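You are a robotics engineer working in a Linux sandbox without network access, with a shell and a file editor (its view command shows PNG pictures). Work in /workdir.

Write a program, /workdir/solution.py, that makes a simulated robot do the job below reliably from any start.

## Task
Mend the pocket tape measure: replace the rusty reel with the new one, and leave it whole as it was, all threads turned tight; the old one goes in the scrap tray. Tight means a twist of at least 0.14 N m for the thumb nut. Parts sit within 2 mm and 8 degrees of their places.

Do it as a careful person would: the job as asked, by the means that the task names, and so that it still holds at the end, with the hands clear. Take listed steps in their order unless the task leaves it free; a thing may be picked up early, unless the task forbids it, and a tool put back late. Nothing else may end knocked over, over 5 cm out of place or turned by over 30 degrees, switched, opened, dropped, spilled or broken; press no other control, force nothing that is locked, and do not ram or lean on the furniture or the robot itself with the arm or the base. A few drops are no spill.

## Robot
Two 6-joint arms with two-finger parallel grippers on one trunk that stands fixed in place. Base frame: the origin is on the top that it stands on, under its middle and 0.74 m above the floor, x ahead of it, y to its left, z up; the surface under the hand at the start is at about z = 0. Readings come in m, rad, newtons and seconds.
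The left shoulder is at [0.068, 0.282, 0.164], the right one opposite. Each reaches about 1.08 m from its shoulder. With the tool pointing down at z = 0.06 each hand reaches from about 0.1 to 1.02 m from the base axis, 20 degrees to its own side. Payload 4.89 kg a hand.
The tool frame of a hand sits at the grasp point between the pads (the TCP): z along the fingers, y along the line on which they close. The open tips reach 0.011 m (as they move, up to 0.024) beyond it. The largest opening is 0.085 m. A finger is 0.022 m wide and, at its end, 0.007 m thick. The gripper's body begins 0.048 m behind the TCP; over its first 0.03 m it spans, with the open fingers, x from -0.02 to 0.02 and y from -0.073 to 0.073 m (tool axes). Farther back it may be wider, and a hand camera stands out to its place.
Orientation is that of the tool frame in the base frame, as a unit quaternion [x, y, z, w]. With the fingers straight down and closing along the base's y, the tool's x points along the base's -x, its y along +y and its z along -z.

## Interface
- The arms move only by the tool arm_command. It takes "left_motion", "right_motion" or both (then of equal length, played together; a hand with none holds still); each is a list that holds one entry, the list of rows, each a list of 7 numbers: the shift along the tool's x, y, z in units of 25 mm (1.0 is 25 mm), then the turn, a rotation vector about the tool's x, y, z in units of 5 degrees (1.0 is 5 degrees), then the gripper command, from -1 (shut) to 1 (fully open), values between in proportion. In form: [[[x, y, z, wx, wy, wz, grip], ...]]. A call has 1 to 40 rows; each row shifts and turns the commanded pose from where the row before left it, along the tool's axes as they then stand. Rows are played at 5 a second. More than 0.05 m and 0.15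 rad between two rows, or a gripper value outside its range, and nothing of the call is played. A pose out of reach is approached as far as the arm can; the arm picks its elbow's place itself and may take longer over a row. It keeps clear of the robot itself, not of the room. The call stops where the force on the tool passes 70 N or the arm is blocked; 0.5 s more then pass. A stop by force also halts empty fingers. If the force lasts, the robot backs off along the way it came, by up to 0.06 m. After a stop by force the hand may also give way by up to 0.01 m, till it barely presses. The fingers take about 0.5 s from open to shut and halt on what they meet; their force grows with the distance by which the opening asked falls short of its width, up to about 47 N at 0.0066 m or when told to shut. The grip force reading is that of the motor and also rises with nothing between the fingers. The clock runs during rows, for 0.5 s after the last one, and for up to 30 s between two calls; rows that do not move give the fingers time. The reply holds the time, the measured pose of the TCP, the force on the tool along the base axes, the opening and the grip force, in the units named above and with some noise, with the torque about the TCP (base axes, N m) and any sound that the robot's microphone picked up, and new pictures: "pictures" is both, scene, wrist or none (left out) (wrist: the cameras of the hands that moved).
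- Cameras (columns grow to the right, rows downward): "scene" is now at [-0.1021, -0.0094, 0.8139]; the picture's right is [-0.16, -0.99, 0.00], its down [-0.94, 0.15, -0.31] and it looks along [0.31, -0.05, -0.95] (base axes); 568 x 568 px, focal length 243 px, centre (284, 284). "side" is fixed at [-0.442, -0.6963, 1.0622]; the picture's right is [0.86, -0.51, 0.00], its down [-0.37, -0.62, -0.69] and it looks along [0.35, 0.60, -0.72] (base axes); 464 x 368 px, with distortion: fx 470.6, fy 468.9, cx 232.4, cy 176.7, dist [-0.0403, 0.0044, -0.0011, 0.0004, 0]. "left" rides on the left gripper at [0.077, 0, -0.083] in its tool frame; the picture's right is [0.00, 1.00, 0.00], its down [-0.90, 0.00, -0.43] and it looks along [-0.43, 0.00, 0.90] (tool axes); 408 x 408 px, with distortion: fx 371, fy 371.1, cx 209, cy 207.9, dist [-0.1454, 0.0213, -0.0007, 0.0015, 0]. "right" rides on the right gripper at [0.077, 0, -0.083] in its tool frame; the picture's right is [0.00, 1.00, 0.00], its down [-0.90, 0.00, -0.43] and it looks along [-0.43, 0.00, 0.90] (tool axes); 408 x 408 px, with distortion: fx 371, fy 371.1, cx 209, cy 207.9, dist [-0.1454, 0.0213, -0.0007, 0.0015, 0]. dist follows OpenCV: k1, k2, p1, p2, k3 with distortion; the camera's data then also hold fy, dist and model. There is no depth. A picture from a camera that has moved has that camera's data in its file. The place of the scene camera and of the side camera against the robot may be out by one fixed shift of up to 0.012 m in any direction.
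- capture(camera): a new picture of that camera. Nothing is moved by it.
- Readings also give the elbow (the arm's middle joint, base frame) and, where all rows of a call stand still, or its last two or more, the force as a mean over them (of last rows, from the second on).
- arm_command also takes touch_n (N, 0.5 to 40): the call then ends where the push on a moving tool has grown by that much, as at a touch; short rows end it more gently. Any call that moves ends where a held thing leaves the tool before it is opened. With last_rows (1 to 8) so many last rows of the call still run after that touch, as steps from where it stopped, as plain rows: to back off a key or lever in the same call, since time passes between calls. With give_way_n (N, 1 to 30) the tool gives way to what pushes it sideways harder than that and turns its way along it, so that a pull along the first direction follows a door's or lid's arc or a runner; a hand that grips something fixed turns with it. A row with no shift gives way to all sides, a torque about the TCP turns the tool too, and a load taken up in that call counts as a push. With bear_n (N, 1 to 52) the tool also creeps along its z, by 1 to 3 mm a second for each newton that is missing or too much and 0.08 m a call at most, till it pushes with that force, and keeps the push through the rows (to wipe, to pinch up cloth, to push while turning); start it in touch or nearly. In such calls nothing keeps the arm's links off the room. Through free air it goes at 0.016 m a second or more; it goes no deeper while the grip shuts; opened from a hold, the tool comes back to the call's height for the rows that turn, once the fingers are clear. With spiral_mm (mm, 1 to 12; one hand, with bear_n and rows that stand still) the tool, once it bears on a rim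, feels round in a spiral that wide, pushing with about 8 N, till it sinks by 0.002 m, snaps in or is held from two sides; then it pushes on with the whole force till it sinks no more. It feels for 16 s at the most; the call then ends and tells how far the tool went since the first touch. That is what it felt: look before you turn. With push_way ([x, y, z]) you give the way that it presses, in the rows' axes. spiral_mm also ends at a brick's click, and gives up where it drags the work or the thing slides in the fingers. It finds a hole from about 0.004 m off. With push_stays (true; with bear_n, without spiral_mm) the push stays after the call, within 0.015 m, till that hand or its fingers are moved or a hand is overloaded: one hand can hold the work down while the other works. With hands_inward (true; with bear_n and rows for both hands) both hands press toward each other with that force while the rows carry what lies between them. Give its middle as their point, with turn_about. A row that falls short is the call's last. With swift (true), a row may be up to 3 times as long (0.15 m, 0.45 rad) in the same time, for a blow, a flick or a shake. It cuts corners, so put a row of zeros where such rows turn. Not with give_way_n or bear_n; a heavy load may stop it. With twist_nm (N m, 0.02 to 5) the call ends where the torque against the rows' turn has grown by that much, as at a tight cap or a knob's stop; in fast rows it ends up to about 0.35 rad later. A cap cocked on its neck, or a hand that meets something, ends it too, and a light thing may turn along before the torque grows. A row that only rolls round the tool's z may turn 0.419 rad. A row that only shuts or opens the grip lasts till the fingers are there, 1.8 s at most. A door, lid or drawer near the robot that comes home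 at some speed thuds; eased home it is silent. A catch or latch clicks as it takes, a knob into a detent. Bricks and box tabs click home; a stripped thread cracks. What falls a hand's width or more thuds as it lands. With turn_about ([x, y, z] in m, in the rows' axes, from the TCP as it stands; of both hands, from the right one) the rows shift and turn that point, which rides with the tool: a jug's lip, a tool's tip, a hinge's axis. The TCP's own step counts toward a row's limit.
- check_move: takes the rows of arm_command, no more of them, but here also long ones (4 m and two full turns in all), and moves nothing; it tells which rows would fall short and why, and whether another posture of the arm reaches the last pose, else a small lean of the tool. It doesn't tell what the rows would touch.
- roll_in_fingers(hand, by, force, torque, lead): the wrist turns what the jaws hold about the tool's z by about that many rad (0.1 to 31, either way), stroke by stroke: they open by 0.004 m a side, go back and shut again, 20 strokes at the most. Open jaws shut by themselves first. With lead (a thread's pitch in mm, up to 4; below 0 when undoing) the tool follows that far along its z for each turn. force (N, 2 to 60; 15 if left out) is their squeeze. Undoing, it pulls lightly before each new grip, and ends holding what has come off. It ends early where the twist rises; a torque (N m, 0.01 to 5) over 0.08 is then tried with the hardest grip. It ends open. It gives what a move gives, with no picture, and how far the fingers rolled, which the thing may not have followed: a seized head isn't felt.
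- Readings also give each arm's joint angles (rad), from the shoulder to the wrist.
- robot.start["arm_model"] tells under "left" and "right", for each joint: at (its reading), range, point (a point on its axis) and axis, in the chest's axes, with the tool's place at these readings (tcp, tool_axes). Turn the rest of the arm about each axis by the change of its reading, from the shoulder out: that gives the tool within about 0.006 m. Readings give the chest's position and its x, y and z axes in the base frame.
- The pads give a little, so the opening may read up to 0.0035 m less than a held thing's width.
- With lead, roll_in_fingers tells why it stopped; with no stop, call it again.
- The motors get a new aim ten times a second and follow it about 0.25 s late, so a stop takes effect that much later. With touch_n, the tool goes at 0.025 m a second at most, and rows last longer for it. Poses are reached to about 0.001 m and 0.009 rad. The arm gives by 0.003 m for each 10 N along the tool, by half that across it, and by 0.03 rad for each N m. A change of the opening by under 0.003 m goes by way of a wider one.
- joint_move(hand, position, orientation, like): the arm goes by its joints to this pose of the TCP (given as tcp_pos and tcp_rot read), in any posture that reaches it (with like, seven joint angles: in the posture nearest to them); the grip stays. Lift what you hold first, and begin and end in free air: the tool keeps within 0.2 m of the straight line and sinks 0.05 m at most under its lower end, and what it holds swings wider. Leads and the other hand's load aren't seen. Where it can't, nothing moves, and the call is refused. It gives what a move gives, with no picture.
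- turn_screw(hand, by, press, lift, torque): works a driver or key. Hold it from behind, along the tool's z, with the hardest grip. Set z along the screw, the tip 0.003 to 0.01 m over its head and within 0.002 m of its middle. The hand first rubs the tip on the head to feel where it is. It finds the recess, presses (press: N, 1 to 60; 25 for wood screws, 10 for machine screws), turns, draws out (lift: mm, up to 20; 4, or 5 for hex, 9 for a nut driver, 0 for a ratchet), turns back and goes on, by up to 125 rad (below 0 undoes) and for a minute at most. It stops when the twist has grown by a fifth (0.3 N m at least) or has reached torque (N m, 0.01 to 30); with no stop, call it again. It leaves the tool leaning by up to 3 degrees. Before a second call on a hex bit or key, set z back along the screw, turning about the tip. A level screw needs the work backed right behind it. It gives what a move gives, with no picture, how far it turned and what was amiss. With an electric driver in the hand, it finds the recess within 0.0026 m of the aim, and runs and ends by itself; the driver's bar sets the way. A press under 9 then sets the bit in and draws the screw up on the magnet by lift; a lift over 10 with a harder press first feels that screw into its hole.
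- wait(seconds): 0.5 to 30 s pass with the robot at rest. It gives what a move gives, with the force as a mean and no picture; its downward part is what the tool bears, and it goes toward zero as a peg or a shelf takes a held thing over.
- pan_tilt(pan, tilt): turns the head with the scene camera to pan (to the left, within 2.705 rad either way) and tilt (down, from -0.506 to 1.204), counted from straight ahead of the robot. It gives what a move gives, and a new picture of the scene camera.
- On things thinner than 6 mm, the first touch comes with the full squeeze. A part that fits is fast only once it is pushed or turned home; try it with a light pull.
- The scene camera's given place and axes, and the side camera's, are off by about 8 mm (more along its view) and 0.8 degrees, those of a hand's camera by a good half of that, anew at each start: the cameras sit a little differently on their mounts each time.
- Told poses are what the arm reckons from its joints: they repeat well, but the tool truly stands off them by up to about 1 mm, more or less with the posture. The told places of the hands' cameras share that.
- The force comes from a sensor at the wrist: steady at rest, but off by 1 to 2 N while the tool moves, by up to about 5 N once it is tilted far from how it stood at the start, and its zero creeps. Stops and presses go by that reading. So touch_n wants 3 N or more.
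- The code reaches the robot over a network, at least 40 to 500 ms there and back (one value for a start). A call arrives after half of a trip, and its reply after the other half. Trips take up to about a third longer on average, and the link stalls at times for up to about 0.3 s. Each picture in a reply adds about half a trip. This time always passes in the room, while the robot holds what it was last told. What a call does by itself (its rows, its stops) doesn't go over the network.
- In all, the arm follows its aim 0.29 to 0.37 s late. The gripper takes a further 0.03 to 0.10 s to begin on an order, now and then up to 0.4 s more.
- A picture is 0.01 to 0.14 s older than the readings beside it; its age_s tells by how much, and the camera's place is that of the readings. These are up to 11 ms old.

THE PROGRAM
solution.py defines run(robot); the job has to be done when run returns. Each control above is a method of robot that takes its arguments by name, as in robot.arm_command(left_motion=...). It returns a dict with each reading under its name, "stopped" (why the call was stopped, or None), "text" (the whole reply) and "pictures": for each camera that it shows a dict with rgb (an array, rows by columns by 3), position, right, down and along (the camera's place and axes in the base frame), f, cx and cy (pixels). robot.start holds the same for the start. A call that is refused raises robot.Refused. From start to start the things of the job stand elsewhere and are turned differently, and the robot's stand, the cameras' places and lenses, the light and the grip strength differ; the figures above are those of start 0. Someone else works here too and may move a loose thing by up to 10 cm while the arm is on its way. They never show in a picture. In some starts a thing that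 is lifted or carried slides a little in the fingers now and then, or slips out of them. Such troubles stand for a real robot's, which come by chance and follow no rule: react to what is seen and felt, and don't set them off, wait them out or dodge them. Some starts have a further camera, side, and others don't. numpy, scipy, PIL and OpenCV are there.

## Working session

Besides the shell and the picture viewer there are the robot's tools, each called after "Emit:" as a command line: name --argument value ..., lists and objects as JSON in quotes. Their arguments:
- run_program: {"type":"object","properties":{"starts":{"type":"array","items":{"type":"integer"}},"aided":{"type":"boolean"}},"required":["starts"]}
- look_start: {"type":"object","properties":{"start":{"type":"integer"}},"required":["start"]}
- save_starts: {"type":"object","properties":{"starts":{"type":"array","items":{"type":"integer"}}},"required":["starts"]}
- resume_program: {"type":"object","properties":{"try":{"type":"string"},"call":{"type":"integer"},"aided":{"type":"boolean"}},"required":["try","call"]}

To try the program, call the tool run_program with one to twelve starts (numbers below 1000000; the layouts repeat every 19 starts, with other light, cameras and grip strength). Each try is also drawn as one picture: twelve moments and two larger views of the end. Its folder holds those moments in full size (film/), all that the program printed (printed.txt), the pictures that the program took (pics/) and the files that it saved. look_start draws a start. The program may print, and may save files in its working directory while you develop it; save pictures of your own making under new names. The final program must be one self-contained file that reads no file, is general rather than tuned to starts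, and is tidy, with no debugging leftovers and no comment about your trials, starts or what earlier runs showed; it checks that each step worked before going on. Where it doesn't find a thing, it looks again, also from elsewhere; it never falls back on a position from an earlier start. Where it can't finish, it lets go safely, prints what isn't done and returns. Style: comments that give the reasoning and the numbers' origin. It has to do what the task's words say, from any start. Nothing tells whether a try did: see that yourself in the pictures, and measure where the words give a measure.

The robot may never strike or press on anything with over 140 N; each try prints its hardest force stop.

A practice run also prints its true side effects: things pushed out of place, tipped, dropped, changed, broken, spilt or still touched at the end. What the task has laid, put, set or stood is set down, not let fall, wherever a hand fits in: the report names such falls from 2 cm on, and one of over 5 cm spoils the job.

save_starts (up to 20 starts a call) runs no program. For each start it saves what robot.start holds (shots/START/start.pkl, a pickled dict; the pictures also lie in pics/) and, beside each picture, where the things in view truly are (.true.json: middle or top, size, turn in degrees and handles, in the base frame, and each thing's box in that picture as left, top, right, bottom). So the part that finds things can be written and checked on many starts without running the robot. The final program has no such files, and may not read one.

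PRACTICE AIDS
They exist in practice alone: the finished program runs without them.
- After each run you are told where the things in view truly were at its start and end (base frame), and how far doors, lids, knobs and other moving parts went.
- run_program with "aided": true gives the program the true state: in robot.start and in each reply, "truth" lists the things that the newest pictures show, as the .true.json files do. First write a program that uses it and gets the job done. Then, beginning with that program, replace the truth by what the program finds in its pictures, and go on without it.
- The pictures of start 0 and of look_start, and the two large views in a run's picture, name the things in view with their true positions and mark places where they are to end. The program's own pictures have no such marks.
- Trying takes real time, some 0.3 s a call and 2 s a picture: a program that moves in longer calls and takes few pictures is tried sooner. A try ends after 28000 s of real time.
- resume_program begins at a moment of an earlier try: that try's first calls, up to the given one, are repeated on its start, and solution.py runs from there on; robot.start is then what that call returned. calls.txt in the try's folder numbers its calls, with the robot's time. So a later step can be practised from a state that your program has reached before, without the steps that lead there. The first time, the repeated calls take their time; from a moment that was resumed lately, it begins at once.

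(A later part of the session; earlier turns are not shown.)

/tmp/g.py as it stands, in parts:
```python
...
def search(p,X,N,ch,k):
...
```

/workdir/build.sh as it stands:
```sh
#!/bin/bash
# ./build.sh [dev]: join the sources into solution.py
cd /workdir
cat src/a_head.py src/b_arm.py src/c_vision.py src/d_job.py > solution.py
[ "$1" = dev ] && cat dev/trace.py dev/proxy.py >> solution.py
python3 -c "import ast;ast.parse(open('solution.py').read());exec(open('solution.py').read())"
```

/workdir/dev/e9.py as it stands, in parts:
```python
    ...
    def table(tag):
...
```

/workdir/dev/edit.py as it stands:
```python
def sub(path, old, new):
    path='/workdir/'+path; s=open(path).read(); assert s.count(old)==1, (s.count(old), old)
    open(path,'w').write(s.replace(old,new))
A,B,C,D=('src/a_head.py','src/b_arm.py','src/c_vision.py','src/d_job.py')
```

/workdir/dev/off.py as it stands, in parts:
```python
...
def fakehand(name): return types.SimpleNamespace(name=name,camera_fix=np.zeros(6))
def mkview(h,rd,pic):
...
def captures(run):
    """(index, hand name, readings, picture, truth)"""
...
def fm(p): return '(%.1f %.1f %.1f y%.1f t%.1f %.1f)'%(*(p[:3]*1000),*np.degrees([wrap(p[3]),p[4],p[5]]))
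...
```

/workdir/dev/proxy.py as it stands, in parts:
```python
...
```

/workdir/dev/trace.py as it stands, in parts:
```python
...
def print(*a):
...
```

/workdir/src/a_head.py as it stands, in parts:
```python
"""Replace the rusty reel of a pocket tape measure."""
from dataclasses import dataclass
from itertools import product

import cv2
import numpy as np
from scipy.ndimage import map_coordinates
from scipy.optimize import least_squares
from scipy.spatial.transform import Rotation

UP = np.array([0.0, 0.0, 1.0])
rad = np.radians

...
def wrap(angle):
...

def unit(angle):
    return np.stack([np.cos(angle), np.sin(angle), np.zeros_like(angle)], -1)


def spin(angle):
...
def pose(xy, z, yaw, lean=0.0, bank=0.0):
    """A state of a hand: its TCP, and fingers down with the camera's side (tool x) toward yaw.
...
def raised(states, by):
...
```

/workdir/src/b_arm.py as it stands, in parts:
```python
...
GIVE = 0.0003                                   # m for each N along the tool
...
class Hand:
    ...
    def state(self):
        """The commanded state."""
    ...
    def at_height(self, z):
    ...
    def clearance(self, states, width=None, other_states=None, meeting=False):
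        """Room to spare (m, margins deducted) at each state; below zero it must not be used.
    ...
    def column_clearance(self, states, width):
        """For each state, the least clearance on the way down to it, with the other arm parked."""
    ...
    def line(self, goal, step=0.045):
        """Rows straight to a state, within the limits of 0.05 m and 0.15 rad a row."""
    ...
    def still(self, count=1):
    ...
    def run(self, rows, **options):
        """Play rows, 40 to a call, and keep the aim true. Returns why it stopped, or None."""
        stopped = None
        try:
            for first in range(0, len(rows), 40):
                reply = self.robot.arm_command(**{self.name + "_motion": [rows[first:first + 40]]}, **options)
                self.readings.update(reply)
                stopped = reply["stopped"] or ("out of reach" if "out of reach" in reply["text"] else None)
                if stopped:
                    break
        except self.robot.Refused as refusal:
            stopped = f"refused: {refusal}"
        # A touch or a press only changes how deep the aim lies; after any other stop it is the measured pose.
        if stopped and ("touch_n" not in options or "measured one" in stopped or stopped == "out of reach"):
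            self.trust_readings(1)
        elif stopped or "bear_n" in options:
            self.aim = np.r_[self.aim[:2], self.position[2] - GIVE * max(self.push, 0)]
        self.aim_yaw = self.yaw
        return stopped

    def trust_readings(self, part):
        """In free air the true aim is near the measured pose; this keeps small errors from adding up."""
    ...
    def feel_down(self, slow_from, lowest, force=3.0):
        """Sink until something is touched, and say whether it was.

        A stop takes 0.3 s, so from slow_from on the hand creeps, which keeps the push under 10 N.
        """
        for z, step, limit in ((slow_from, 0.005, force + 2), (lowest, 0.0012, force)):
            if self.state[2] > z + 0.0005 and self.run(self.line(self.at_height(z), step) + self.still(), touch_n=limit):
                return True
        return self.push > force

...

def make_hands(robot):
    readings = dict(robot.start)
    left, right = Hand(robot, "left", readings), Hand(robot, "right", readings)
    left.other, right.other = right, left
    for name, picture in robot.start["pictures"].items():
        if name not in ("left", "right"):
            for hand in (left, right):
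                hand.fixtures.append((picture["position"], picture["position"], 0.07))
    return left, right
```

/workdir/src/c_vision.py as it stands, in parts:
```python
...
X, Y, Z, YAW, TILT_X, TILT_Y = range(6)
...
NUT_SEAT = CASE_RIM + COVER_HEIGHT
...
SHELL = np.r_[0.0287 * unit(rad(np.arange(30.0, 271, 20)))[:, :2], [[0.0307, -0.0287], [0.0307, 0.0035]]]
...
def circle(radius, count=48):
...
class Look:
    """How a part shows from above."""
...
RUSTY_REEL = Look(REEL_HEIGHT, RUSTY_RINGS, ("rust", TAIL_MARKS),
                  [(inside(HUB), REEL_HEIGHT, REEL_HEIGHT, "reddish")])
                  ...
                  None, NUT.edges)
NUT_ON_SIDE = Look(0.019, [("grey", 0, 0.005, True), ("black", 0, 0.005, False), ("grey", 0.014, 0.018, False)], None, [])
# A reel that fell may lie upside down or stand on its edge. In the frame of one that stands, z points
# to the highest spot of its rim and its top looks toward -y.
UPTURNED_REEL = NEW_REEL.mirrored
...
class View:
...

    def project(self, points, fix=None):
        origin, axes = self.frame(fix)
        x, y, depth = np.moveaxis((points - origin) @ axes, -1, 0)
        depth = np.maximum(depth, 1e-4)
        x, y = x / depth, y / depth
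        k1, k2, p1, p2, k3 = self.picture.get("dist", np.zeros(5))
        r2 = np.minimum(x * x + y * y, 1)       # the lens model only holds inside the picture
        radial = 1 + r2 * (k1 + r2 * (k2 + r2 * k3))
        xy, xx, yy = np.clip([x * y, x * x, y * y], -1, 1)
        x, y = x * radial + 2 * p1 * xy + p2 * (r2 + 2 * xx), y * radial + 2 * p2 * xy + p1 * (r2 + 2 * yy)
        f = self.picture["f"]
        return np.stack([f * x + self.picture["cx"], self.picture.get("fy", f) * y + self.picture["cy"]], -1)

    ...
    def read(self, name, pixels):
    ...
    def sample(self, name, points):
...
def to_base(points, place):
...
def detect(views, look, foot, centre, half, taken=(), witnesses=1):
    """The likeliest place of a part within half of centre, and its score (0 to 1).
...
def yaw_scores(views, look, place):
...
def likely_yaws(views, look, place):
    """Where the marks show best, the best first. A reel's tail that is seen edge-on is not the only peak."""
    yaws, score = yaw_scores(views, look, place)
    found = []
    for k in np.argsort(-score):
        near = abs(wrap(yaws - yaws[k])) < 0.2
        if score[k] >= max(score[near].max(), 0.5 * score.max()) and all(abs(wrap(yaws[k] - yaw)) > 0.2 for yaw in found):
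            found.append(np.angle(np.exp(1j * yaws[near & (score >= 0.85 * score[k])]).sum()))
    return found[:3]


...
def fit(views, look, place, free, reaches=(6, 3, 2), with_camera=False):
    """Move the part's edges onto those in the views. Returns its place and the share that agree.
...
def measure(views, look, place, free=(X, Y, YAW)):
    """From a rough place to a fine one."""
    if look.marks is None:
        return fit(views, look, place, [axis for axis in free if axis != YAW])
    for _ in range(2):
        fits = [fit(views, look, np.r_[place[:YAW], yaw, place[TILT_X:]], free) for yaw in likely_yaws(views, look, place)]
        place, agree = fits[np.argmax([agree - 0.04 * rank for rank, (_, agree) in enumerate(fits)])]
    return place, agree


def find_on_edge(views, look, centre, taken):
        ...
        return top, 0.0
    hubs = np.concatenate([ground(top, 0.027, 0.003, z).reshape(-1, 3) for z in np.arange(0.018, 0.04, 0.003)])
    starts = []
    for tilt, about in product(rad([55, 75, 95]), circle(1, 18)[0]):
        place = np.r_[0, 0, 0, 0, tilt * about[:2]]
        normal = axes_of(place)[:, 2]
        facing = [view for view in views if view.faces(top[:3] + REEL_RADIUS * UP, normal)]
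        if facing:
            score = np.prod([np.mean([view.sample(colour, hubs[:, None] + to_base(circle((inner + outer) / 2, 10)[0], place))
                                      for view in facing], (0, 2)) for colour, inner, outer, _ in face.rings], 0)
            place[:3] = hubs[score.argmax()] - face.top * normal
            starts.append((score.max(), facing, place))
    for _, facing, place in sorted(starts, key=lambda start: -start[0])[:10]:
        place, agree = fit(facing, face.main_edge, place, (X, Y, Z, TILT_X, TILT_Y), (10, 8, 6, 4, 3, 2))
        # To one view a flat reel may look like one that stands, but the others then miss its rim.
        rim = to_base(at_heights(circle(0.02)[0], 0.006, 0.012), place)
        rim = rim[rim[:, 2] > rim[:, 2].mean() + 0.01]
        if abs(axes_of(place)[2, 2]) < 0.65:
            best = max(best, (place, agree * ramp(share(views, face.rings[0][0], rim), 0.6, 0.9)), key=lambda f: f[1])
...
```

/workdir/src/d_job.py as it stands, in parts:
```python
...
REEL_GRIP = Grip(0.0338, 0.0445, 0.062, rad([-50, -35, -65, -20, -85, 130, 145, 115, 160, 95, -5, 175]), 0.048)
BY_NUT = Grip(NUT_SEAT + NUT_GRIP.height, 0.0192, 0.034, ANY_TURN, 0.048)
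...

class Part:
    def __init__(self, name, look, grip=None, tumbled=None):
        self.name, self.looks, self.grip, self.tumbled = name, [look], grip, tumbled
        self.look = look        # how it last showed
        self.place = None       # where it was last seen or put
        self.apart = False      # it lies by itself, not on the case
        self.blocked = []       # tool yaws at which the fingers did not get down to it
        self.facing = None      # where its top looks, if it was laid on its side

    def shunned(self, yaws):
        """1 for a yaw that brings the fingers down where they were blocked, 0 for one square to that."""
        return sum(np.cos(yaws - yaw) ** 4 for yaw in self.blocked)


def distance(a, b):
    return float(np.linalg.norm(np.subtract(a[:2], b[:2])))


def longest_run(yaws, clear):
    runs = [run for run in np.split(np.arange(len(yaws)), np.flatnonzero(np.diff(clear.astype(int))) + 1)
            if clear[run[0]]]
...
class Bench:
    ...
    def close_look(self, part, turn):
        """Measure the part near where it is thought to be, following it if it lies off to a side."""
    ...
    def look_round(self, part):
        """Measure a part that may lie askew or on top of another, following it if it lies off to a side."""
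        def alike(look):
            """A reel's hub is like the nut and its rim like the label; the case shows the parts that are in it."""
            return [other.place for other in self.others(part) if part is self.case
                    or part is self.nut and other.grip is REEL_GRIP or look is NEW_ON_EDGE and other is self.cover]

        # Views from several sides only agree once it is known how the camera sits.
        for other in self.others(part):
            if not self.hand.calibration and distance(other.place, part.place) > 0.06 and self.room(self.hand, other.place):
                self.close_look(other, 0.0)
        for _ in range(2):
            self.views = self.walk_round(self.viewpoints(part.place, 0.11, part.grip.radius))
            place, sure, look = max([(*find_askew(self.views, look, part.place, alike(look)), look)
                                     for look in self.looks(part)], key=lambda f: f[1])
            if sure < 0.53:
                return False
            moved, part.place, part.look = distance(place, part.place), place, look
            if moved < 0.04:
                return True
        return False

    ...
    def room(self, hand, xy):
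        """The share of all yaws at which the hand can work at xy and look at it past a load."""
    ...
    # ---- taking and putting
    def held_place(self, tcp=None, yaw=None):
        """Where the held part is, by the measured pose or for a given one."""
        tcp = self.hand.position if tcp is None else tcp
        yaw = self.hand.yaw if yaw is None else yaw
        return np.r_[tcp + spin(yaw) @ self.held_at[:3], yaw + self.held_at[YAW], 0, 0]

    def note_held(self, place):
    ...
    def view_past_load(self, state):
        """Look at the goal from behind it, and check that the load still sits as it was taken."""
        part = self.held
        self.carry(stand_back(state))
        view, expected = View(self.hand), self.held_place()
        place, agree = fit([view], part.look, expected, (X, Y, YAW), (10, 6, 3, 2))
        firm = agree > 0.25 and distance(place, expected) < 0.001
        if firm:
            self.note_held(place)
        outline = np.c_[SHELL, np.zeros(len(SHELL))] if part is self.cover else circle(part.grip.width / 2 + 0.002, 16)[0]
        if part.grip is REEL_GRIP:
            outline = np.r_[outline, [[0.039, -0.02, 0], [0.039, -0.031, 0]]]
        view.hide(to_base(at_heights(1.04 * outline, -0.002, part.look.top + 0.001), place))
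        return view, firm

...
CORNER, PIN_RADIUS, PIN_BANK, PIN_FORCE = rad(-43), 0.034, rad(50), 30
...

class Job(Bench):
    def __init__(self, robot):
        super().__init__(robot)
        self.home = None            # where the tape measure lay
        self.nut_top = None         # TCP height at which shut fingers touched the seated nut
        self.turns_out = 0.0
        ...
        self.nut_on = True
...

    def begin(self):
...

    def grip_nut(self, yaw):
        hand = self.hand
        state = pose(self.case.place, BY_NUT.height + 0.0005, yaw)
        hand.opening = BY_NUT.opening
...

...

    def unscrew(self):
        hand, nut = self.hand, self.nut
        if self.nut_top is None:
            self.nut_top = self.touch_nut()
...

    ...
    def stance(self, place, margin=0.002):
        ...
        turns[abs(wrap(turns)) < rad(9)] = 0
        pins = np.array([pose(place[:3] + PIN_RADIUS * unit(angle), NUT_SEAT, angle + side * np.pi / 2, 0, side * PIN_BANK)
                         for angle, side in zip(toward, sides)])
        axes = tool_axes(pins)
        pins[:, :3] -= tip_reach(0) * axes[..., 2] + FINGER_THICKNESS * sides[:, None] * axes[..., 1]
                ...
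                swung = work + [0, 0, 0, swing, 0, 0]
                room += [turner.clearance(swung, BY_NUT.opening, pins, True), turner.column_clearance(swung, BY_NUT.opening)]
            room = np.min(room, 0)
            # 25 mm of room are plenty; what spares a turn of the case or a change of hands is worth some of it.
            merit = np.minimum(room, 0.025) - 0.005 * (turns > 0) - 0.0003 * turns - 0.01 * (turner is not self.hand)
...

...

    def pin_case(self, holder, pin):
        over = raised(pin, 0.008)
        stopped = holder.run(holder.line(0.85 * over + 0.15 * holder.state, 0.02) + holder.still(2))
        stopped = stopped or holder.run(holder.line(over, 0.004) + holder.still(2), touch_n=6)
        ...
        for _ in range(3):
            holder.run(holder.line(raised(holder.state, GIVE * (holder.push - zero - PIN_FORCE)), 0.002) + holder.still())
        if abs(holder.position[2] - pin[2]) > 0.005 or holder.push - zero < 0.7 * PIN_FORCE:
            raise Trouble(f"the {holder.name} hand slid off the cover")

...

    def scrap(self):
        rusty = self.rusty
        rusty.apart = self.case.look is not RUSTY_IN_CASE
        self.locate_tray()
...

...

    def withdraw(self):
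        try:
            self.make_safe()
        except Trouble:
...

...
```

```bash
cd /workdir; python3 - <<'E'
exec(open('/workdir/dev/edit.py').read())
sub(D,'''    def held_place(self, tcp=None, yaw=None):
        """Where the held part is, by the measured pose or for a given one."""
        tcp = self.hand.position if tcp is None else tcp
        yaw = self.hand.yaw if yaw is None else yaw
        return np.r_[tcp + spin(yaw) @ self.held_at[:3], yaw + self.held_at[YAW], 0, 0]
''','''    def held_place(self):
        """Where the held part is, by the measured pose."""
        yaw = self.hand.yaw
        return np.r_[self.hand.position + spin(yaw) @ self.held_at[:3], yaw + self.held_at[YAW], 0, 0]
''')
sub(D,'''def distance(a, b):
    return float(np.linalg.norm(np.subtract(a[:2], b[:2])))


''','')
sub(A,'''def unit(angle):''','''def distance(a, b):
    """Along the table."""
    return float(np.linalg.norm(np.subtract(a[:2], b[:2])))


def unit(angle):''')
sub(B,"""        # A touch or a press only changes how deep the aim lies; after any other stop it is the measured pose.
        if stopped and ("touch_n" not in options or "measured one" in stopped or stopped == "out of reach"):
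            self.trust_readings(1)
""","""        # A press or a touch from above only changes how deep the aim lies; any other stop leaves it where the hand is.
        touched = stopped and "on the row's line" in stopped and distance(self.aim, self.position) < 0.003
        if stopped and not touched:
            self.trust_readings(1)
""")
E
cat > /tmp/y2.py <<'E'
exec(open('/workdir/dev/off.py').read())
import re
from multiprocessing import Pool
def old_measure(views, look, place, free=(X,Y,YAW)):
    place=place.copy()
    for _ in range(2):
        yaws, score = yaw_scores(views, look, place)
        peak = (score >= 0.85 * score.max()) & (abs(wrap(yaws - yaws[score.argmax()])) < 0.3)
        place[YAW]=np.angle(np.exp(1j * yaws[peak]).sum())
        place, agree = fit(views, look, place, free)
    return place, agree
def one(run):
    C={c[0]:c for c in captures(run)}; fix={}; out=[]; n=0; T=[0,0]
    for l in open(f'/workdir/runs/{run}/trace.txt'):
        m=re.search(r'calib (\w+) [\d.]+ \[(.*)\]',l)
        if m: fix[m.group(1)]=np.array(m.group(2).split(),float)/1000
        m=re.search(r'#(\d+)\] see .* ([A-Z_]+) \((\S+) (\S+) (\S+) y(\S+)\) (\S+)',l)
        if m and m.group(2) not in('NUT','FALLEN_NUT') and int(m.group(1)) in C:
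            c=C[int(m.group(1))]; h=fakehand(c[1]); h.camera_fix=fix[c[1]]; v=mkview(h,c[2],c[3]); look=globals()[m.group(2)]
            p=np.r_[np.array(m.groups()[2:5],float)/1000,0,0,0]; p=detect([v],look,p[Z],p,0.02)[0]
            t0=time.time(); a=old_measure([v],look,p); t1=time.time(); b=measure([v],look,p); n+=1; T[0]+=t1-t0; T[1]+=time.time()-t1
            if abs(wrap(a[0][3]-b[0][3]))>rad(1.5) and look is not RUSTY_REEL: out.append('%s %s %s old %s %.2f new %s %.2f'%(run,m.group(1),m.group(2),fm(a[0]),a[1],fm(b[0]),b[1]))
    return out,n,T
with Pool(2) as P:
    r=P.map(one,[d.split('/')[-1] for d in sorted(glob.glob('/workdir/runs/029*')+glob.glob('/workdir/runs/031*'))])
for o,n,T in r: print(*o,sep='\n',end='\n' if o else '')
print(sum(x[1] for x in r),np.sum([x[2] for x in r],0))
E
time python3 /tmp/y2.py
```

```text
029_start49 201 RUSTY_IN_CASE old (201.7 133.0 0.0 y101.4 t0.0 0.0) 0.78 new (201.8 133.0 0.0 y98.4 t0.0 0.0) 0.79
031_start65 205 NEW_REEL old (91.9 270.3 4.0 y-125.2 t0.0 0.0) 0.66 new (91.9 270.3 4.0 y-101.1 t0.0 0.0) 0.87
471 [16.2 19.5]
real	0m21.766s
user	0m41.698s
sys	0m1.012s
```

```bash
cd /workdir; for s in 63 66 64 61; do echo == $s; grep -h "wrench" runs/031_start$s/trace.txt; grep -h "strokes" runs/031_start$s/trace.txt | tail -1; done; echo; grep -h "wrench" runs/028*/trace.txt | wc -l; grep -H "\] rel" runs/02[5-8]*/trace.txt | awk -F: '{a[$1]=$2} END{for(k in a) print k,a[k]}' | sort | sed 's/runs.//;s/.trace.txt//' | tr '\n' ';'
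```

```text
== 63
[134 #68] wrench True 1/24 1/24 -3/18 -2/18 1/26 1/26 -2/18 -1/18 [ 1.5 -1.8  0.6] [-0.6  2.  28.3]
[859 #468] wrench True 3/26 3/26 w3 w3 w4 2/18 10/18 13/18 14/18 14/18 18/18 19/18 17/18 18/18 20/18 20/18 2/26 2/26 w2 w2 w2 4/18 21/18 22/18 25/18 w14 26/19 w14 29/19 w16 23/19 w14 36/19 w15 32/19 w17 31/19 w19 33/19 w18 3/25 2/25 w2 w3 w2 9/19 30/19 w16 32/19 w16 33/19 w18 35/19 w20 37/19 w19 38/19 w20 27/19 w21 44/19 w22 48/19 w20 34/20 w23 3/25 1/25 w1 w2 w2 13/20 24/20 w18 23/20 w16 23/20 w20 22/20 w20 16/20 9/20 2/19 17/18 34/19 w20 36/19 w22 3/25 3/25 w1 w3 w2 11/19 39/19 w19 32/19 w17 30/20 w23 32/20 w21 32/20 w20 24/20 w22 20/20 13/20 4/19 -3/19 [-0.2 -3.9  0.9] [ 1.4  3.4 29.9]
   strokes 313+1:? 313+1:? 313+1:? 313+1:? 314+0:? 313+1:? 264+50:?
== 66
[739 #453] wrench True 0/24 1/24 w0 w0 w0 -4/18 11/18 10/18 9/18 12/18 12/18 14/18 17/18 18/18 18/18 21/18 w11 1/24 0/24 w1 w0 w1 5/18 19/18 21/18 w11 19/18 22/18 w11 23/19 w12 23/19 w14 27/19 w12 26/19 w15 33/19 w18 29/19 w16 -1/25 -1/25 w0 w0 w0 10/19 29/19 w15 28/19 w17 36/19 w17 34/19 w19 36/19 w19 39/19 w21 40/19 w25 38/20 w23 30/20 w20 28/20 w19 -2/25 -2/25 w0 w1 w0 9/20 22/20 w16 18/20 12/20 1/19 -1/19 25/18 w15 33/19 w21 43/19 w21 38/19 w20 41/19 w22 0/25 -2/25 w-1 w-2 w1 10/19 35/20 w25 32/20 w19 30/20 w25 28/20 w26 20/20 w21 12/20 3/19 2/19 28/18 w21 42/19 w19 [-5.1  4.1 -0.5] [ 5.2 -3.1 26.1]
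   strokes 313+1:? 310+4:? 313+1:? 312+2:? 314+0:? 311+3:? 292+22:? 3+311:?
== 64
[630 #338] wrench True -1/25 -2/25 w-3 w-3 w-3 1/19 10/19 9/19 12/19 13/19 11/19 16/19 17/19 16/19 16/19 19/19 w8 0/25 -3/25 w-3 w-2 w-1 3/19 19/19 w11 23/19 w8 20/19 w10 25/19 w8 21/19 w10 26/19 w10 22/19 w9 -1/19 42/19 w33 [5.9 3.5 0. ] [-3.  -3.4 25.8]
   strokes 313+1:? 314+0:? 314+0:? 314+0:? 314+0:? 314+0:? 280+34:? 4+310:?
== 61
[840 #390] wrench True 0/25 0/25 w0 w0 w0 5/20 11/20 11/20 11/20 14/20 15/20 21/20 w11 13/20 22/20 w10 17/20 23/20 w12 1/25 0/25 w0 w-1 w-1 5/20 18/20 23/20 w10 24/20 w11 19/20 26/20 w14 26/20 w11 20/20 w15 37/20 w27 33/20 w26 27/20 w21 1/25 0/25 w1 w0 w0 12/20 17/20 9/20 3/19 -1/19 27/18 w19 39/19 w27 50/19 w38 [6.3 4.3 0.5] [-3.6 -1.6 32.9]
   strokes 308+6:? 314+0:? 314+0:? 314+0:? 313+1:? 314+0:? 273+41:? 1+313:?

11
025_start19 [971 #593] rel -103;025_start22 [908 #432] rel 112;025_start23 [700 #390] rel -157;025_start28 [726 #383] rel -158;025_start30 [896 #547] rel -113;025_start31 [739 #446] rel -141;025_start32 [883 #485] rel -112;025_start34 [736 #448] rel 158;025_start35 [853 #469] rel -158;025_start36 [804 #476] rel -158;026_start28 [1095 #574] rel -157;026_start31 [1048 #551] rel 157;026_start32 [1184 #639] rel -68;026_start33 [1113 #565] rel -157;026_start35 [1071 #565] rel 22;026_start36 [1235 #733] rel -67;028_start37 [1517 #762] rel -67;028_start39 [803 #458] rel 158;028_start40 [1109 #636] rel -68;028_start43 [1183 #659] rel 23;028_start44 [878 #528] rel 67;028_start45 [1154 #715] rel -145;028_start47 [1227 #732] rel -98;028_start48 [1120 #607] rel -113;
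```

```bash
cd /workdir; ./build.sh; awk 'length>120{print FILENAME": "FNR": "length}' src/*.py; python3 -m pyflakes solution.py 2>&1 | head; python3 - <<'E'
import re,ast
s=open('/workdir/solution.py').read()
t=ast.parse(s); names=set()
for n in ast.walk(t):
    if isinstance(n,(ast.FunctionDef,ast.ClassDef)): names.add(n.name)
    if isinstance(n,ast.Name) and isinstance(n.ctx,ast.Store): names.add(n.id)
    if isinstance(n,ast.Attribute) and isinstance(n.ctx,ast.Store): names.add(n.attr)
    if isinstance(n,ast.arg): names.add(n.arg)
print([n for n in sorted(names) if len(re.findall(r'\b'+n+r'\b',s))<2])
for k in ("yellow label rust red grey dark black pale bare orange blue reddish cool steel bright dull").split(): print(k,len(re.findall(r'["\s]'+k+r'["\s]',s)),end='; ')
print([ (n.name) for n in ast.walk(t) if isinstance(n,(ast.FunctionDef,ast.ClassDef)) and not ast.get_docstring(n) and n.end_lineno-n.lineno>7])
E
```

```text
src/b_arm.py: 325: 121
src/c_vision.py: 111: 122
src/c_vision.py: 285: 122
src/c_vision.py: 359: 123
src/c_vision.py: 377: 125
src/d_job.py: 232: 124
src/d_job.py: 405: 122
src/d_job.py: 789: 123
src/d_job.py: 805: 125
src/d_job.py: 860: 122
python3.13: No module named pyflakes
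[]
yellow 8; label 3; rust 5; red 7; grey 7; dark 5; black 5; pale 4; bare 11; orange 7; blue 4; reddish 3; cool 2; steel 3; bright 3; dull 2; ['make_hands', 'Part', 'Job', 'run', '__init__', '__init__', 'project', '__init__', '__init__', 'grip_nut', 'unscrew', 'pin_case', 'scrap', 'withdraw']
```

```bash
cd /workdir; python3 - <<'E'
exec(open('/workdir/dev/edit.py').read())
sub(A,'''"""Replace the rusty reel of a pocket tape measure."""
''','''"""Replace the rusty reel of a pocket tape measure.

The thumb nut and the cover come off, the rusty reel goes into the scrap tray, the new one goes over the post,
and cover and nut go back on. One hand does the work; the other only pins the case when the nut is tight.

Nothing runs from a fixed list. Each step looks at the case and does what its state calls for, so a part that
slips, slides or is moved by someone is simply found again and taken again. All places are measured with the
hand cameras, by laying the edges of a part's model on those in the picture.

Lengths are in m, angles in rad and forces in N, in the base frame unless said otherwise.
"""
''')
sub(B,"""            if self.state[2] > z + 0.0005 and self.run(self.line(self.at_height(z), step) + self.still(), touch_n=limit):
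                return True
""","""            if self.state[2] > z + 0.0005:
                if self.run(self.line(self.at_height(z), step) + self.still(), touch_n=limit):
                    return True
""")
sub(B,'''def make_hands(robot):
''','''def make_hands(robot):
    """Both hands, which share one set of readings and keep clear of each other and of the fixed cameras."""
''')
sub(C,'''NUT_ON_SIDE = Look(0.019, [("grey", 0, 0.005, True), ("black", 0, 0.005, False), ("grey", 0.014, 0.018, False)], None, [])
''','''NUT_ON_SIDE = Look(0.019, [("grey", 0, 0.005, True), ("black", 0, 0.005, False), ("grey", 0.014, 0.018, False)],
                   None, [])
''')
sub(C,"""        if score[k] >= max(score[near].max(), 0.5 * score.max()) and all(abs(wrap(yaws[k] - yaw)) > 0.2 for yaw in found):
            found.append(np.angle(np.exp(1j * yaws[near & (score >= 0.85 * score[k])]).sum()))
""","""        is_peak = score[k] >= max(score[near].max(), 0.5 * score.max())
        if is_peak and all(abs(wrap(yaws[k] - yaw)) > 0.2 for yaw in found):
            found.append(np.angle(np.exp(1j * yaws[near & (score >= 0.85 * score[k])]).sum()))
""")
sub(C,"""        fits = [fit(views, look, np.r_[place[:YAW], yaw, place[TILT_X:]], free) for yaw in likely_yaws(views, look, place)]
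""","""        fits = [fit(views, look, np.r_[place[:YAW], yaw, place[TILT_X:]], free)
                for yaw in likely_yaws(views, look, place)]
""")
sub(C,"""            score = np.prod([np.mean([view.sample(colour, hubs[:, None] + to_base(circle((inner + outer) / 2, 10)[0], place))
                                      for view in facing], (0, 2)) for colour, inner, outer, _ in face.rings], 0)
""","""            score = 1
            for colour, inner, outer, _ in face.rings:
                rings = hubs[:, None] + to_base(circle((inner + outer) / 2, 10)[0], place)
                score = score * np.mean([view.sample(colour, rings) for view in facing], (0, 2))
""")
sub(C,'''    def project(self, points, fix=None):
''','''    def project(self, points, fix=None):
        """The pixels of these points, by OpenCV's lens model."""
''')
sub(D,"""            if not self.hand.calibration and distance(other.place, part.place) > 0.06 and self.room(self.hand, other.place):
                self.close_look(other, 0.0)
""","""            if not self.hand.calibration and distance(other.place, part.place) > 0.06:
                if self.room(self.hand, other.place):
                    self.close_look(other, 0.0)
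""")
sub(D,"""        outline = np.c_[SHELL, np.zeros(len(SHELL))] if part is self.cover else circle(part.grip.width / 2 + 0.002, 16)[0]
        if part.grip is REEL_GRIP:
            outline = np.r_[outline, [[0.039, -0.02, 0], [0.039, -0.031, 0]]]
""","""        outline = circle(part.grip.width / 2 + 0.002, 16)[0]
        if part is self.cover:
            outline = np.c_[SHELL, np.zeros(len(SHELL))]
        elif part.grip is REEL_GRIP:    # with the hook at the end of its tail
            outline = np.r_[outline, [[0.039, -0.02, 0], [0.039, -0.031, 0]]]
""")
sub(D,"""        pins = np.array([pose(place[:3] + PIN_RADIUS * unit(angle), NUT_SEAT, angle + side * np.pi / 2, 0, side * PIN_BANK)
                         for angle, side in zip(toward, sides)])
""","""        pins = np.array([pose(place[:3] + PIN_RADIUS * unit(angle), NUT_SEAT, angle + side * np.pi / 2,
                              bank=side * PIN_BANK) for angle, side in zip(toward, sides)])
""")
sub(D,"""                room += [turner.clearance(swung, BY_NUT.opening, pins, True), turner.column_clearance(swung, BY_NUT.opening)]
""","""                room += [turner.clearance(swung, BY_NUT.opening, pins, True),
                         turner.column_clearance(swung, BY_NUT.opening)]
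""")
sub(D,"""            holder.run(holder.line(raised(holder.state, GIVE * (holder.push - zero - PIN_FORCE)), 0.002) + holder.still())
""","""            missing = PIN_FORCE - (holder.push - zero)
            holder.run(holder.line(raised(holder.state, -GIVE * missing), 0.002) + holder.still())
""")
sub(D,'''class Part:
''','''class Part:
    """A loose thing and what is known of it."""

''')
sub(D,'''class Job(Bench):
''','''class Job(Bench):
    """The steps of the repair and how far they have got."""

''')
sub(D,'''    def unscrew(self):
''','''    def unscrew(self):
        """Turn the nut off its thread and lay it aside."""
''')
sub(D,'''    def pin_case(self, holder, pin):
''','''    def pin_case(self, holder, pin):
        """Swing the holder in, feel for the cover and press on it. The arm's give keeps up the press."""
''')
sub(D,'''    def scrap(self):
''','''    def scrap(self):
        """Set the rusty reel down in the tray, and see that it lies there."""
''')
sub(D,'''    def withdraw(self):
''','''    def withdraw(self):
        """Leave nothing in the fingers, and lift the hand well clear of the table."""
''')
sub(D,'''    def grip_nut(self, yaw):
''','''    def grip_nut(self, yaw):
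        """Take hold of the nut where it sits on the post."""
''')
E
./build.sh dev; awk 'length>120{print FILENAME": "FNR": "length}' src/*.py
```

```text
(no output)
```

Emit:
run_program --starts '[72,73,74,75,76,77,78,79,80,81,82,83]'

```text
start 72: the program ran to its end; ended at 819 s after 441 calls; force stops 0; side effects: none; picture: runs/032_start72/film.png
truly, at the start (base frame, m): tape measure case middle [0.228, 0.094, 0.017], turned -121.0 degrees; new reel middle [0.11, 0.208, 0.013], turned -165.0 degrees; tape measure cover middle [0.228, 0.094, 0.018], turned -121.0 degrees; thumb nut middle [0.229, 0.095, 0.031], turned -121.0 degrees; scrap tray top [0.126, -0.172, 0.004], turned -80.0 degrees; pocket tape measure leaflet middle [0.403, 0.045, 0.133], turned -85.0 degrees
truly, at the end (base frame, m): tape measure case middle [0.228, 0.094, 0.017], turned -122.0 degrees; new reel middle [0.222, 0.09, 0.012], turned -121.0 degrees; tape measure cover middle [0.228, 0.094, 0.018], turned -121.0 degrees; thumb nut middle [0.228, 0.095, 0.031], turned -143.0 degrees; rusty reel middle [0.122, -0.175, 0.013], turned -131.0 degrees; scrap tray top [0.126, -0.172, 0.004], turned -80.0 degrees; pocket tape measure leaflet middle [0.403, 0.045, 0.133], turned -85.0 degrees; scrap tray middle [0.126, -0.172, 0.013], turned -80.0 degrees
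The tape measure is mended.

start 73: the program ran to its end; ended at 878 s after 461 calls; force stops 0; side effects: none; picture: runs/032_start73/film.png
truly, at the start (base frame, m): tape measure case middle [0.109, -0.023, 0.017], turned -39.0 degrees; new reel middle [0.042, 0.148, 0.013], turned -82.0 degrees; tape measure cover middle [0.109, -0.023, 0.018], turned -39.0 degrees; thumb nut middle [0.108, -0.022, 0.031], turned -39.0 degrees; rusty reel middle [0.112, -0.029, 0.012], turned -39.0 degrees; scrap tray top [0.056, -0.229, 0.004], turned -118.0 degrees; pocket tape measure leaflet middle [0.331, 0.039, 0.133], turned -96.0 degrees
truly, at the end (base frame, m): tape measure case middle [0.108, -0.023, 0.017], turned -39.0 degrees; new reel middle [0.111, -0.03, 0.012], turned -39.0 degrees; tape measure cover middle [0.108, -0.023, 0.018], turned -39.0 degrees; thumb nut middle [0.107, -0.022, 0.031], turned -17.0 degrees; rusty reel middle [0.061, -0.226, 0.013], turned 77.0 degrees; scrap tray top [0.056, -0.229, 0.004], turned -118.0 degrees; pocket tape measure leaflet middle [0.331, 0.039, 0.133], turned -96.0 degrees; scrap tray middle [0.056, -0.229, 0.013], turned -118.0 degrees
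The tape measure is mended.

start 74: the program ran to its end; ended at 869 s after 484 calls; force stops 0; side effects: none; picture: runs/032_start74/film.png
truly, at the start (base frame, m): tape measure case middle [0.118, -0.012, 0.017], turned -111.0 degrees; new reel middle [0.097, 0.128, 0.013], turned -93.0 degrees; tape measure cover middle [0.118, -0.012, 0.018], turned -111.0 degrees; thumb nut middle [0.119, -0.011, 0.031], turned -111.0 degrees; scrap tray top [0.064, -0.2, 0.004], turned -81.0 degrees; pocket tape measure leaflet middle [0.425, 0.093, 0.133], turned -74.0 degrees
truly, at the end (base frame, m): tape measure case middle [0.119, -0.011, 0.017], turned -112.0 degrees; new reel middle [0.113, -0.015, 0.012], turned -115.0 degrees; tape measure cover middle [0.119, -0.011, 0.018], turned -112.0 degrees; thumb nut middle [0.119, -0.01, 0.031], turned -134.0 degrees; rusty reel middle [0.067, -0.192, 0.013], turned 121.0 degrees; scrap tray top [0.064, -0.2, 0.004], turned -81.0 degrees; pocket tape measure leaflet middle [0.425, 0.093, 0.133], turned -74.0 degrees; refill tray middle [0.139, 0.135, 0.006], turned -105.0 degrees
The tape measure is mended.

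start 75: the program ran to its end; ended at 754 s after 447 calls; force stops 0; side effects: none; picture: runs/032_start75/film.png
truly, at the start (base frame, m): tape measure case middle [0.104, 0.068, 0.017], turned -104.0 degrees; new reel middle [0.192, 0.042, 0.009], turned -80.0 degrees; tape measure cover middle [0.104, 0.068, 0.018], turned -104.0 degrees; thumb nut middle [0.104, 0.07, 0.031], turned -104.0 degrees; scrap tray top [0.167, -0.123, 0.004], turned -95.0 degrees; pocket tape measure leaflet middle [0.429, 0.009, 0.133], turned -102.0 degrees
truly, at the end (base frame, m): tape measure case middle [0.103, 0.068, 0.017], turned -105.0 degrees; new reel middle [0.099, 0.063, 0.012], turned -104.0 degrees; tape measure cover middle [0.103, 0.068, 0.018], turned -105.0 degrees; thumb nut middle [0.104, 0.069, 0.031], turned -127.0 degrees; rusty reel middle [0.17, -0.127, 0.013], turned -41.0 degrees; scrap tray top [0.167, -0.124, 0.004], turned -95.0 degrees; pocket tape measure leaflet middle [0.429, 0.009, 0.133], turned -102.0 degrees; refill tray middle [0.07, 0.237, 0.006], turned -122.0 degrees
The tape measure is mended.

start 76: the program ran to its end; ended at 1083 s after 432 calls; force stops 0; side effects: none; picture: runs/032_start76/film.png
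truly, at the start (base frame, m): tape measure case middle [0.111, 0.011, 0.017], turned -125.0 degrees; new reel middle [0.04, 0.202, 0.013], turned 64.0 degrees; tape measure cover middle [0.111, 0.011, 0.018], turned -125.0 degrees; thumb nut middle [0.112, 0.012, 0.031], turned -125.0 degrees; scrap tray top [-0.006, -0.217, 0.004], turned -73.0 degrees; pocket tape measure leaflet middle [0.298, -0.026, 0.133], turned -100.0 degrees
truly, at the end (base frame, m): tape measure case middle [-0.102, 0.211, 0.017], turned 37.0 degrees; new reel middle [0.017, 0.168, 0.013], turned -8.0 degrees; tape measure cover middle [0.307, 0.336, 0.007], turned 36.0 degrees; thumb nut middle [-0.145, 0.11, 0.006], turned 127.0 degrees; rusty reel middle [0.002, -0.212, 0.013], turned 60.0 degrees; scrap tray top [-0.006, -0.217, 0.004], turned -73.0 degrees; pocket tape measure leaflet middle [0.298, -0.026, 0.133], turned -100.0 degrees; refill tray middle [0.049, 0.167, 0.006], turned -104.0 degrees
Trouble: the new reel slipped out
Trouble: the new reel stuck 9 mm over its seat
Trouble: the right hand lost its load at [0.1 0.1]
Trouble: the new reel slid in the fingers
Trouble: the right hand lost its load at [0.  0.2]
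Trouble: the new reel slipped out
Trouble: no free spot for the new reel
Trouble: no free spot for the new reel
Trouble: no free spot for the new reel
Trouble: no free spot for the new reel
Trouble: no free spot for the new reel
Trouble: no free spot for the new reel
Not done: the new reel is not in; the tape measure is not screwed shut; the nut is not tight; the tape measure may not lie as it lay

start 77: the program ran to its end; ended at 861 s after 492 calls; force stops 0; side effects: none; picture: runs/032_start77/film.png
truly, at the start (base frame, m): tape measure case middle [0.13, 0.106, 0.017], turned -145.0 degrees; new reel middle [0.253, 0.226, 0.009], turned 102.0 degrees; tape measure cover middle [0.13, 0.106, 0.018], turned -145.0 degrees; thumb nut middle [0.131, 0.107, 0.031], turned -145.0 degrees; scrap tray top [0.156, -0.105, 0.004], turned -104.0 degrees; pocket tape measure leaflet middle [0.414, 0.06, 0.133], turned -94.0 degrees; scrap tray middle [0.156, -0.105, 0.013], turned -104.0 degrees
truly, at the end (base frame, m): tape measure case middle [0.126, 0.11, 0.017], turned -151.0 degrees; new reel middle [0.118, 0.111, 0.012], turned -153.0 degrees; tape measure cover middle [0.126, 0.11, 0.018], turned -151.0 degrees; thumb nut middle [0.127, 0.111, 0.031], turned -40.0 degrees; rusty reel middle [0.161, -0.11, 0.013], turned -57.0 degrees; scrap tray top [0.156, -0.105, 0.004], turned -104.0 degrees; scrap tray middle [0.156, -0.105, 0.013], turned -104.0 degrees; pocket tape measure leaflet middle [0.414, 0.06, 0.133], turned -94.0 degrees
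Trouble: the new reel slid in the fingers
The tape measure is mended.

start 78: the program ran to its end; ended at 749 s after 470 calls; force stops 0; side effects: none; picture: runs/032_start78/film.png
truly, at the start (base frame, m): tape measure case middle [0.167, -0.08, 0.017], turned -92.0 degrees; new reel middle [0.064, 0.273, 0.013], turned -45.0 degrees; tape measure cover middle [0.167, -0.08, 0.018], turned -92.0 degrees; thumb nut middle [0.167, -0.078, 0.031], turned -92.0 degrees; scrap tray top [0.03, -0.173, 0.004], turned -100.0 degrees; pocket tape measure leaflet middle [0.383, 0.049, 0.133], turned -91.0 degrees
truly, at the end (base frame, m): tape measure case middle [0.177, -0.073, 0.017], turned -93.0 degrees; new reel middle [0.174, -0.08, 0.012], turned -93.0 degrees; tape measure cover middle [0.177, -0.074, 0.018], turned -92.0 degrees; thumb nut middle [0.177, -0.072, 0.031], turned 81.0 degrees; rusty reel middle [0.042, -0.168, 0.013], turned -43.0 degrees; scrap tray top [0.03, -0.173, 0.004], turned -100.0 degrees; pocket tape measure leaflet middle [0.383, 0.049, 0.133], turned -91.0 degrees; scrap tray middle [0.03, -0.173, 0.013], turned -100.0 degrees
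The tape measure is mended.

start 79: the program ran to its end; ended at 905 s after 450 calls; force stops 0; side effects: none; picture: runs/032_start79/film.png
truly, at the start (base frame, m): tape measure case middle [0.125, -0.03, 0.017], turned 42.0 degrees; new reel middle [0.024, -0.107, 0.009], turned 67.0 degrees; tape measure cover middle [0.125, -0.03, 0.018], turned 42.0 degrees; thumb nut middle [0.124, -0.031, 0.031], turned 42.0 degrees; scrap tray top [0.028, 0.182, 0.004], turned 64.0 degrees
truly, at the end (base frame, m): tape measure case middle [0.125, -0.031, 0.017], turned 43.0 degrees; new reel middle [0.131, -0.028, 0.012], turned 45.0 degrees; tape measure cover middle [0.125, -0.03, 0.018], turned 43.0 degrees; thumb nut middle [0.124, -0.031, 0.031], turned 66.0 degrees; rusty reel middle [0.027, 0.177, 0.013], turned 97.0 degrees; scrap tray top [0.028, 0.182, 0.004], turned 64.0 degrees; refill tray middle [0.054, -0.269, 0.006], turned 100.0 degrees
The tape measure is mended.

start 80: the program ran to its end; ended at 708 s after 404 calls; force stops 0; side effects: none; picture: runs/032_start80/film.png
truly, at the start (base frame, m): tape measure case middle [0.199, 0.024, 0.017], turned -74.0 degrees; new reel middle [0.234, 0.156, 0.009], turned -34.0 degrees; tape measure cover middle [0.199, 0.024, 0.018], turned -74.0 degrees; thumb nut middle [0.198, 0.025, 0.031], turned -74.0 degrees; scrap tray top [0.068, -0.188, 0.004], turned -103.0 degrees; pocket tape measure leaflet middle [0.411, 0.066, 0.133], turned -87.0 degrees
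truly, at the end (base frame, m): tape measure case middle [0.212, 0.024, 0.017], turned -77.0 degrees; new reel middle [0.21, 0.017, 0.012], turned -78.0 degrees; tape measure cover middle [0.212, 0.024, 0.018], turned -77.0 degrees; thumb nut middle [0.212, 0.025, 0.031], turned 126.0 degrees; rusty reel middle [0.068, -0.196, 0.013], turned -69.0 degrees; scrap tray top [0.068, -0.188, 0.004], turned -103.0 degrees; pocket tape measure leaflet middle [0.411, 0.066, 0.133], turned -87.0 degrees; refill tray middle [0.096, 0.255, 0.006], turned -109.0 degrees
The tape measure is mended.

start 81: the program ran to its end; ended at 868 s after 467 calls; force stops 0; side effects: none; picture: runs/032_start81/film.png
truly, at the start (base frame, m): tape measure case middle [0.136, 0.026, 0.017], turned -75.0 degrees; new reel middle [0.206, 0.122, 0.009], turned -30.0 degrees; tape measure cover middle [0.136, 0.026, 0.018], turned -75.0 degrees; thumb nut middle [0.136, 0.027, 0.031], turned -75.0 degrees; scrap tray top [0.108, -0.17, 0.004], turned -80.0 degrees; pocket tape measure leaflet middle [0.406, 0.002, 0.133], turned -101.0 degrees
truly, at the end (base frame, m): tape measure case middle [0.137, 0.026, 0.017], turned -76.0 degrees; new reel middle [0.136, 0.019, 0.012], turned -75.0 degrees; tape measure cover middle [0.137, 0.026, 0.018], turned -76.0 degrees; thumb nut middle [0.137, 0.027, 0.031], turned -99.0 degrees; rusty reel middle [0.114, -0.161, 0.013], turned 77.0 degrees; scrap tray top [0.108, -0.17, 0.004], turned -80.0 degrees; pocket tape measure leaflet middle [0.406, 0.002, 0.133], turned -101.0 degrees; scrap tray middle [0.108, -0.17, 0.013], turned -80.0 degrees
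Trouble: the cover stuck 1 mm over its seat
The tape measure is mended.

start 82: the program ran to its end; ended at 721 s after 432 calls; force stops 0; side effects: none; picture: runs/032_start82/film.png
truly, at the start (base frame, m): tape measure case middle [0.24, 0.034, 0.017], turned -69.0 degrees; new reel middle [0.225, 0.133, 0.009], turned 30.0 degrees; tape measure cover middle [0.24, 0.034, 0.018], turned -69.0 degrees; thumb nut middle [0.239, 0.036, 0.031], turned -69.0 degrees; scrap tray top [0.091, -0.149, 0.004], turned -116.0 degrees; pocket tape measure leaflet middle [0.427, 0.08, 0.133], turned -97.0 degrees
truly, at the end (base frame, m): tape measure case middle [0.235, 0.051, 0.017], turned -69.0 degrees; new reel middle [0.234, 0.044, 0.012], turned -69.0 degrees; tape measure cover middle [0.235, 0.051, 0.018], turned -69.0 degrees; thumb nut middle [0.235, 0.052, 0.031], turned 133.0 degrees; rusty reel middle [0.091, -0.154, 0.013], turned -100.0 degrees; scrap tray top [0.091, -0.149, 0.004], turned -116.0 degrees; scrap tray middle [0.091, -0.149, 0.013], turned -116.0 degrees; pocket tape measure leaflet middle [0.427, 0.08, 0.133], turned -97.0 degrees
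Trouble: the new reel slid in the fingers
The tape measure is mended.

start 83: the program ran to its end; ended at 656 s after 366 calls; force stops 0; side effects: none; picture: runs/032_start83/film.png
truly, at the start (base frame, m): tape measure case middle [0.05, 0.126, 0.017], turned -85.0 degrees; new reel middle [0.172, 0.068, 0.009], turned -151.0 degrees; tape measure cover middle [0.05, 0.126, 0.018], turned -85.0 degrees; thumb nut middle [0.05, 0.127, 0.031], turned -85.0 degrees; scrap tray top [0.114, -0.127, 0.004], turned -104.0 degrees; pocket tape measure leaflet middle [0.372, 0.12, 0.133], turned -89.0 degrees
truly, at the end (base frame, m): tape measure case middle [0.054, 0.119, 0.017], turned -86.0 degrees; new reel middle [0.051, 0.112, 0.012], turned -86.0 degrees; tape measure cover middle [0.054, 0.119, 0.018], turned -85.0 degrees; thumb nut middle [0.054, 0.12, 0.031], turned 163.0 degrees; rusty reel middle [0.117, -0.131, 0.013], turned -41.0 degrees; scrap tray top [0.114, -0.127, 0.004], turned -104.0 degrees; pocket tape measure leaflet middle [0.372, 0.12, 0.133], turned -89.0 degrees; refill tray middle [0.045, 0.284, 0.006], turned -77.0 degrees
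The tape measure is mended.
```

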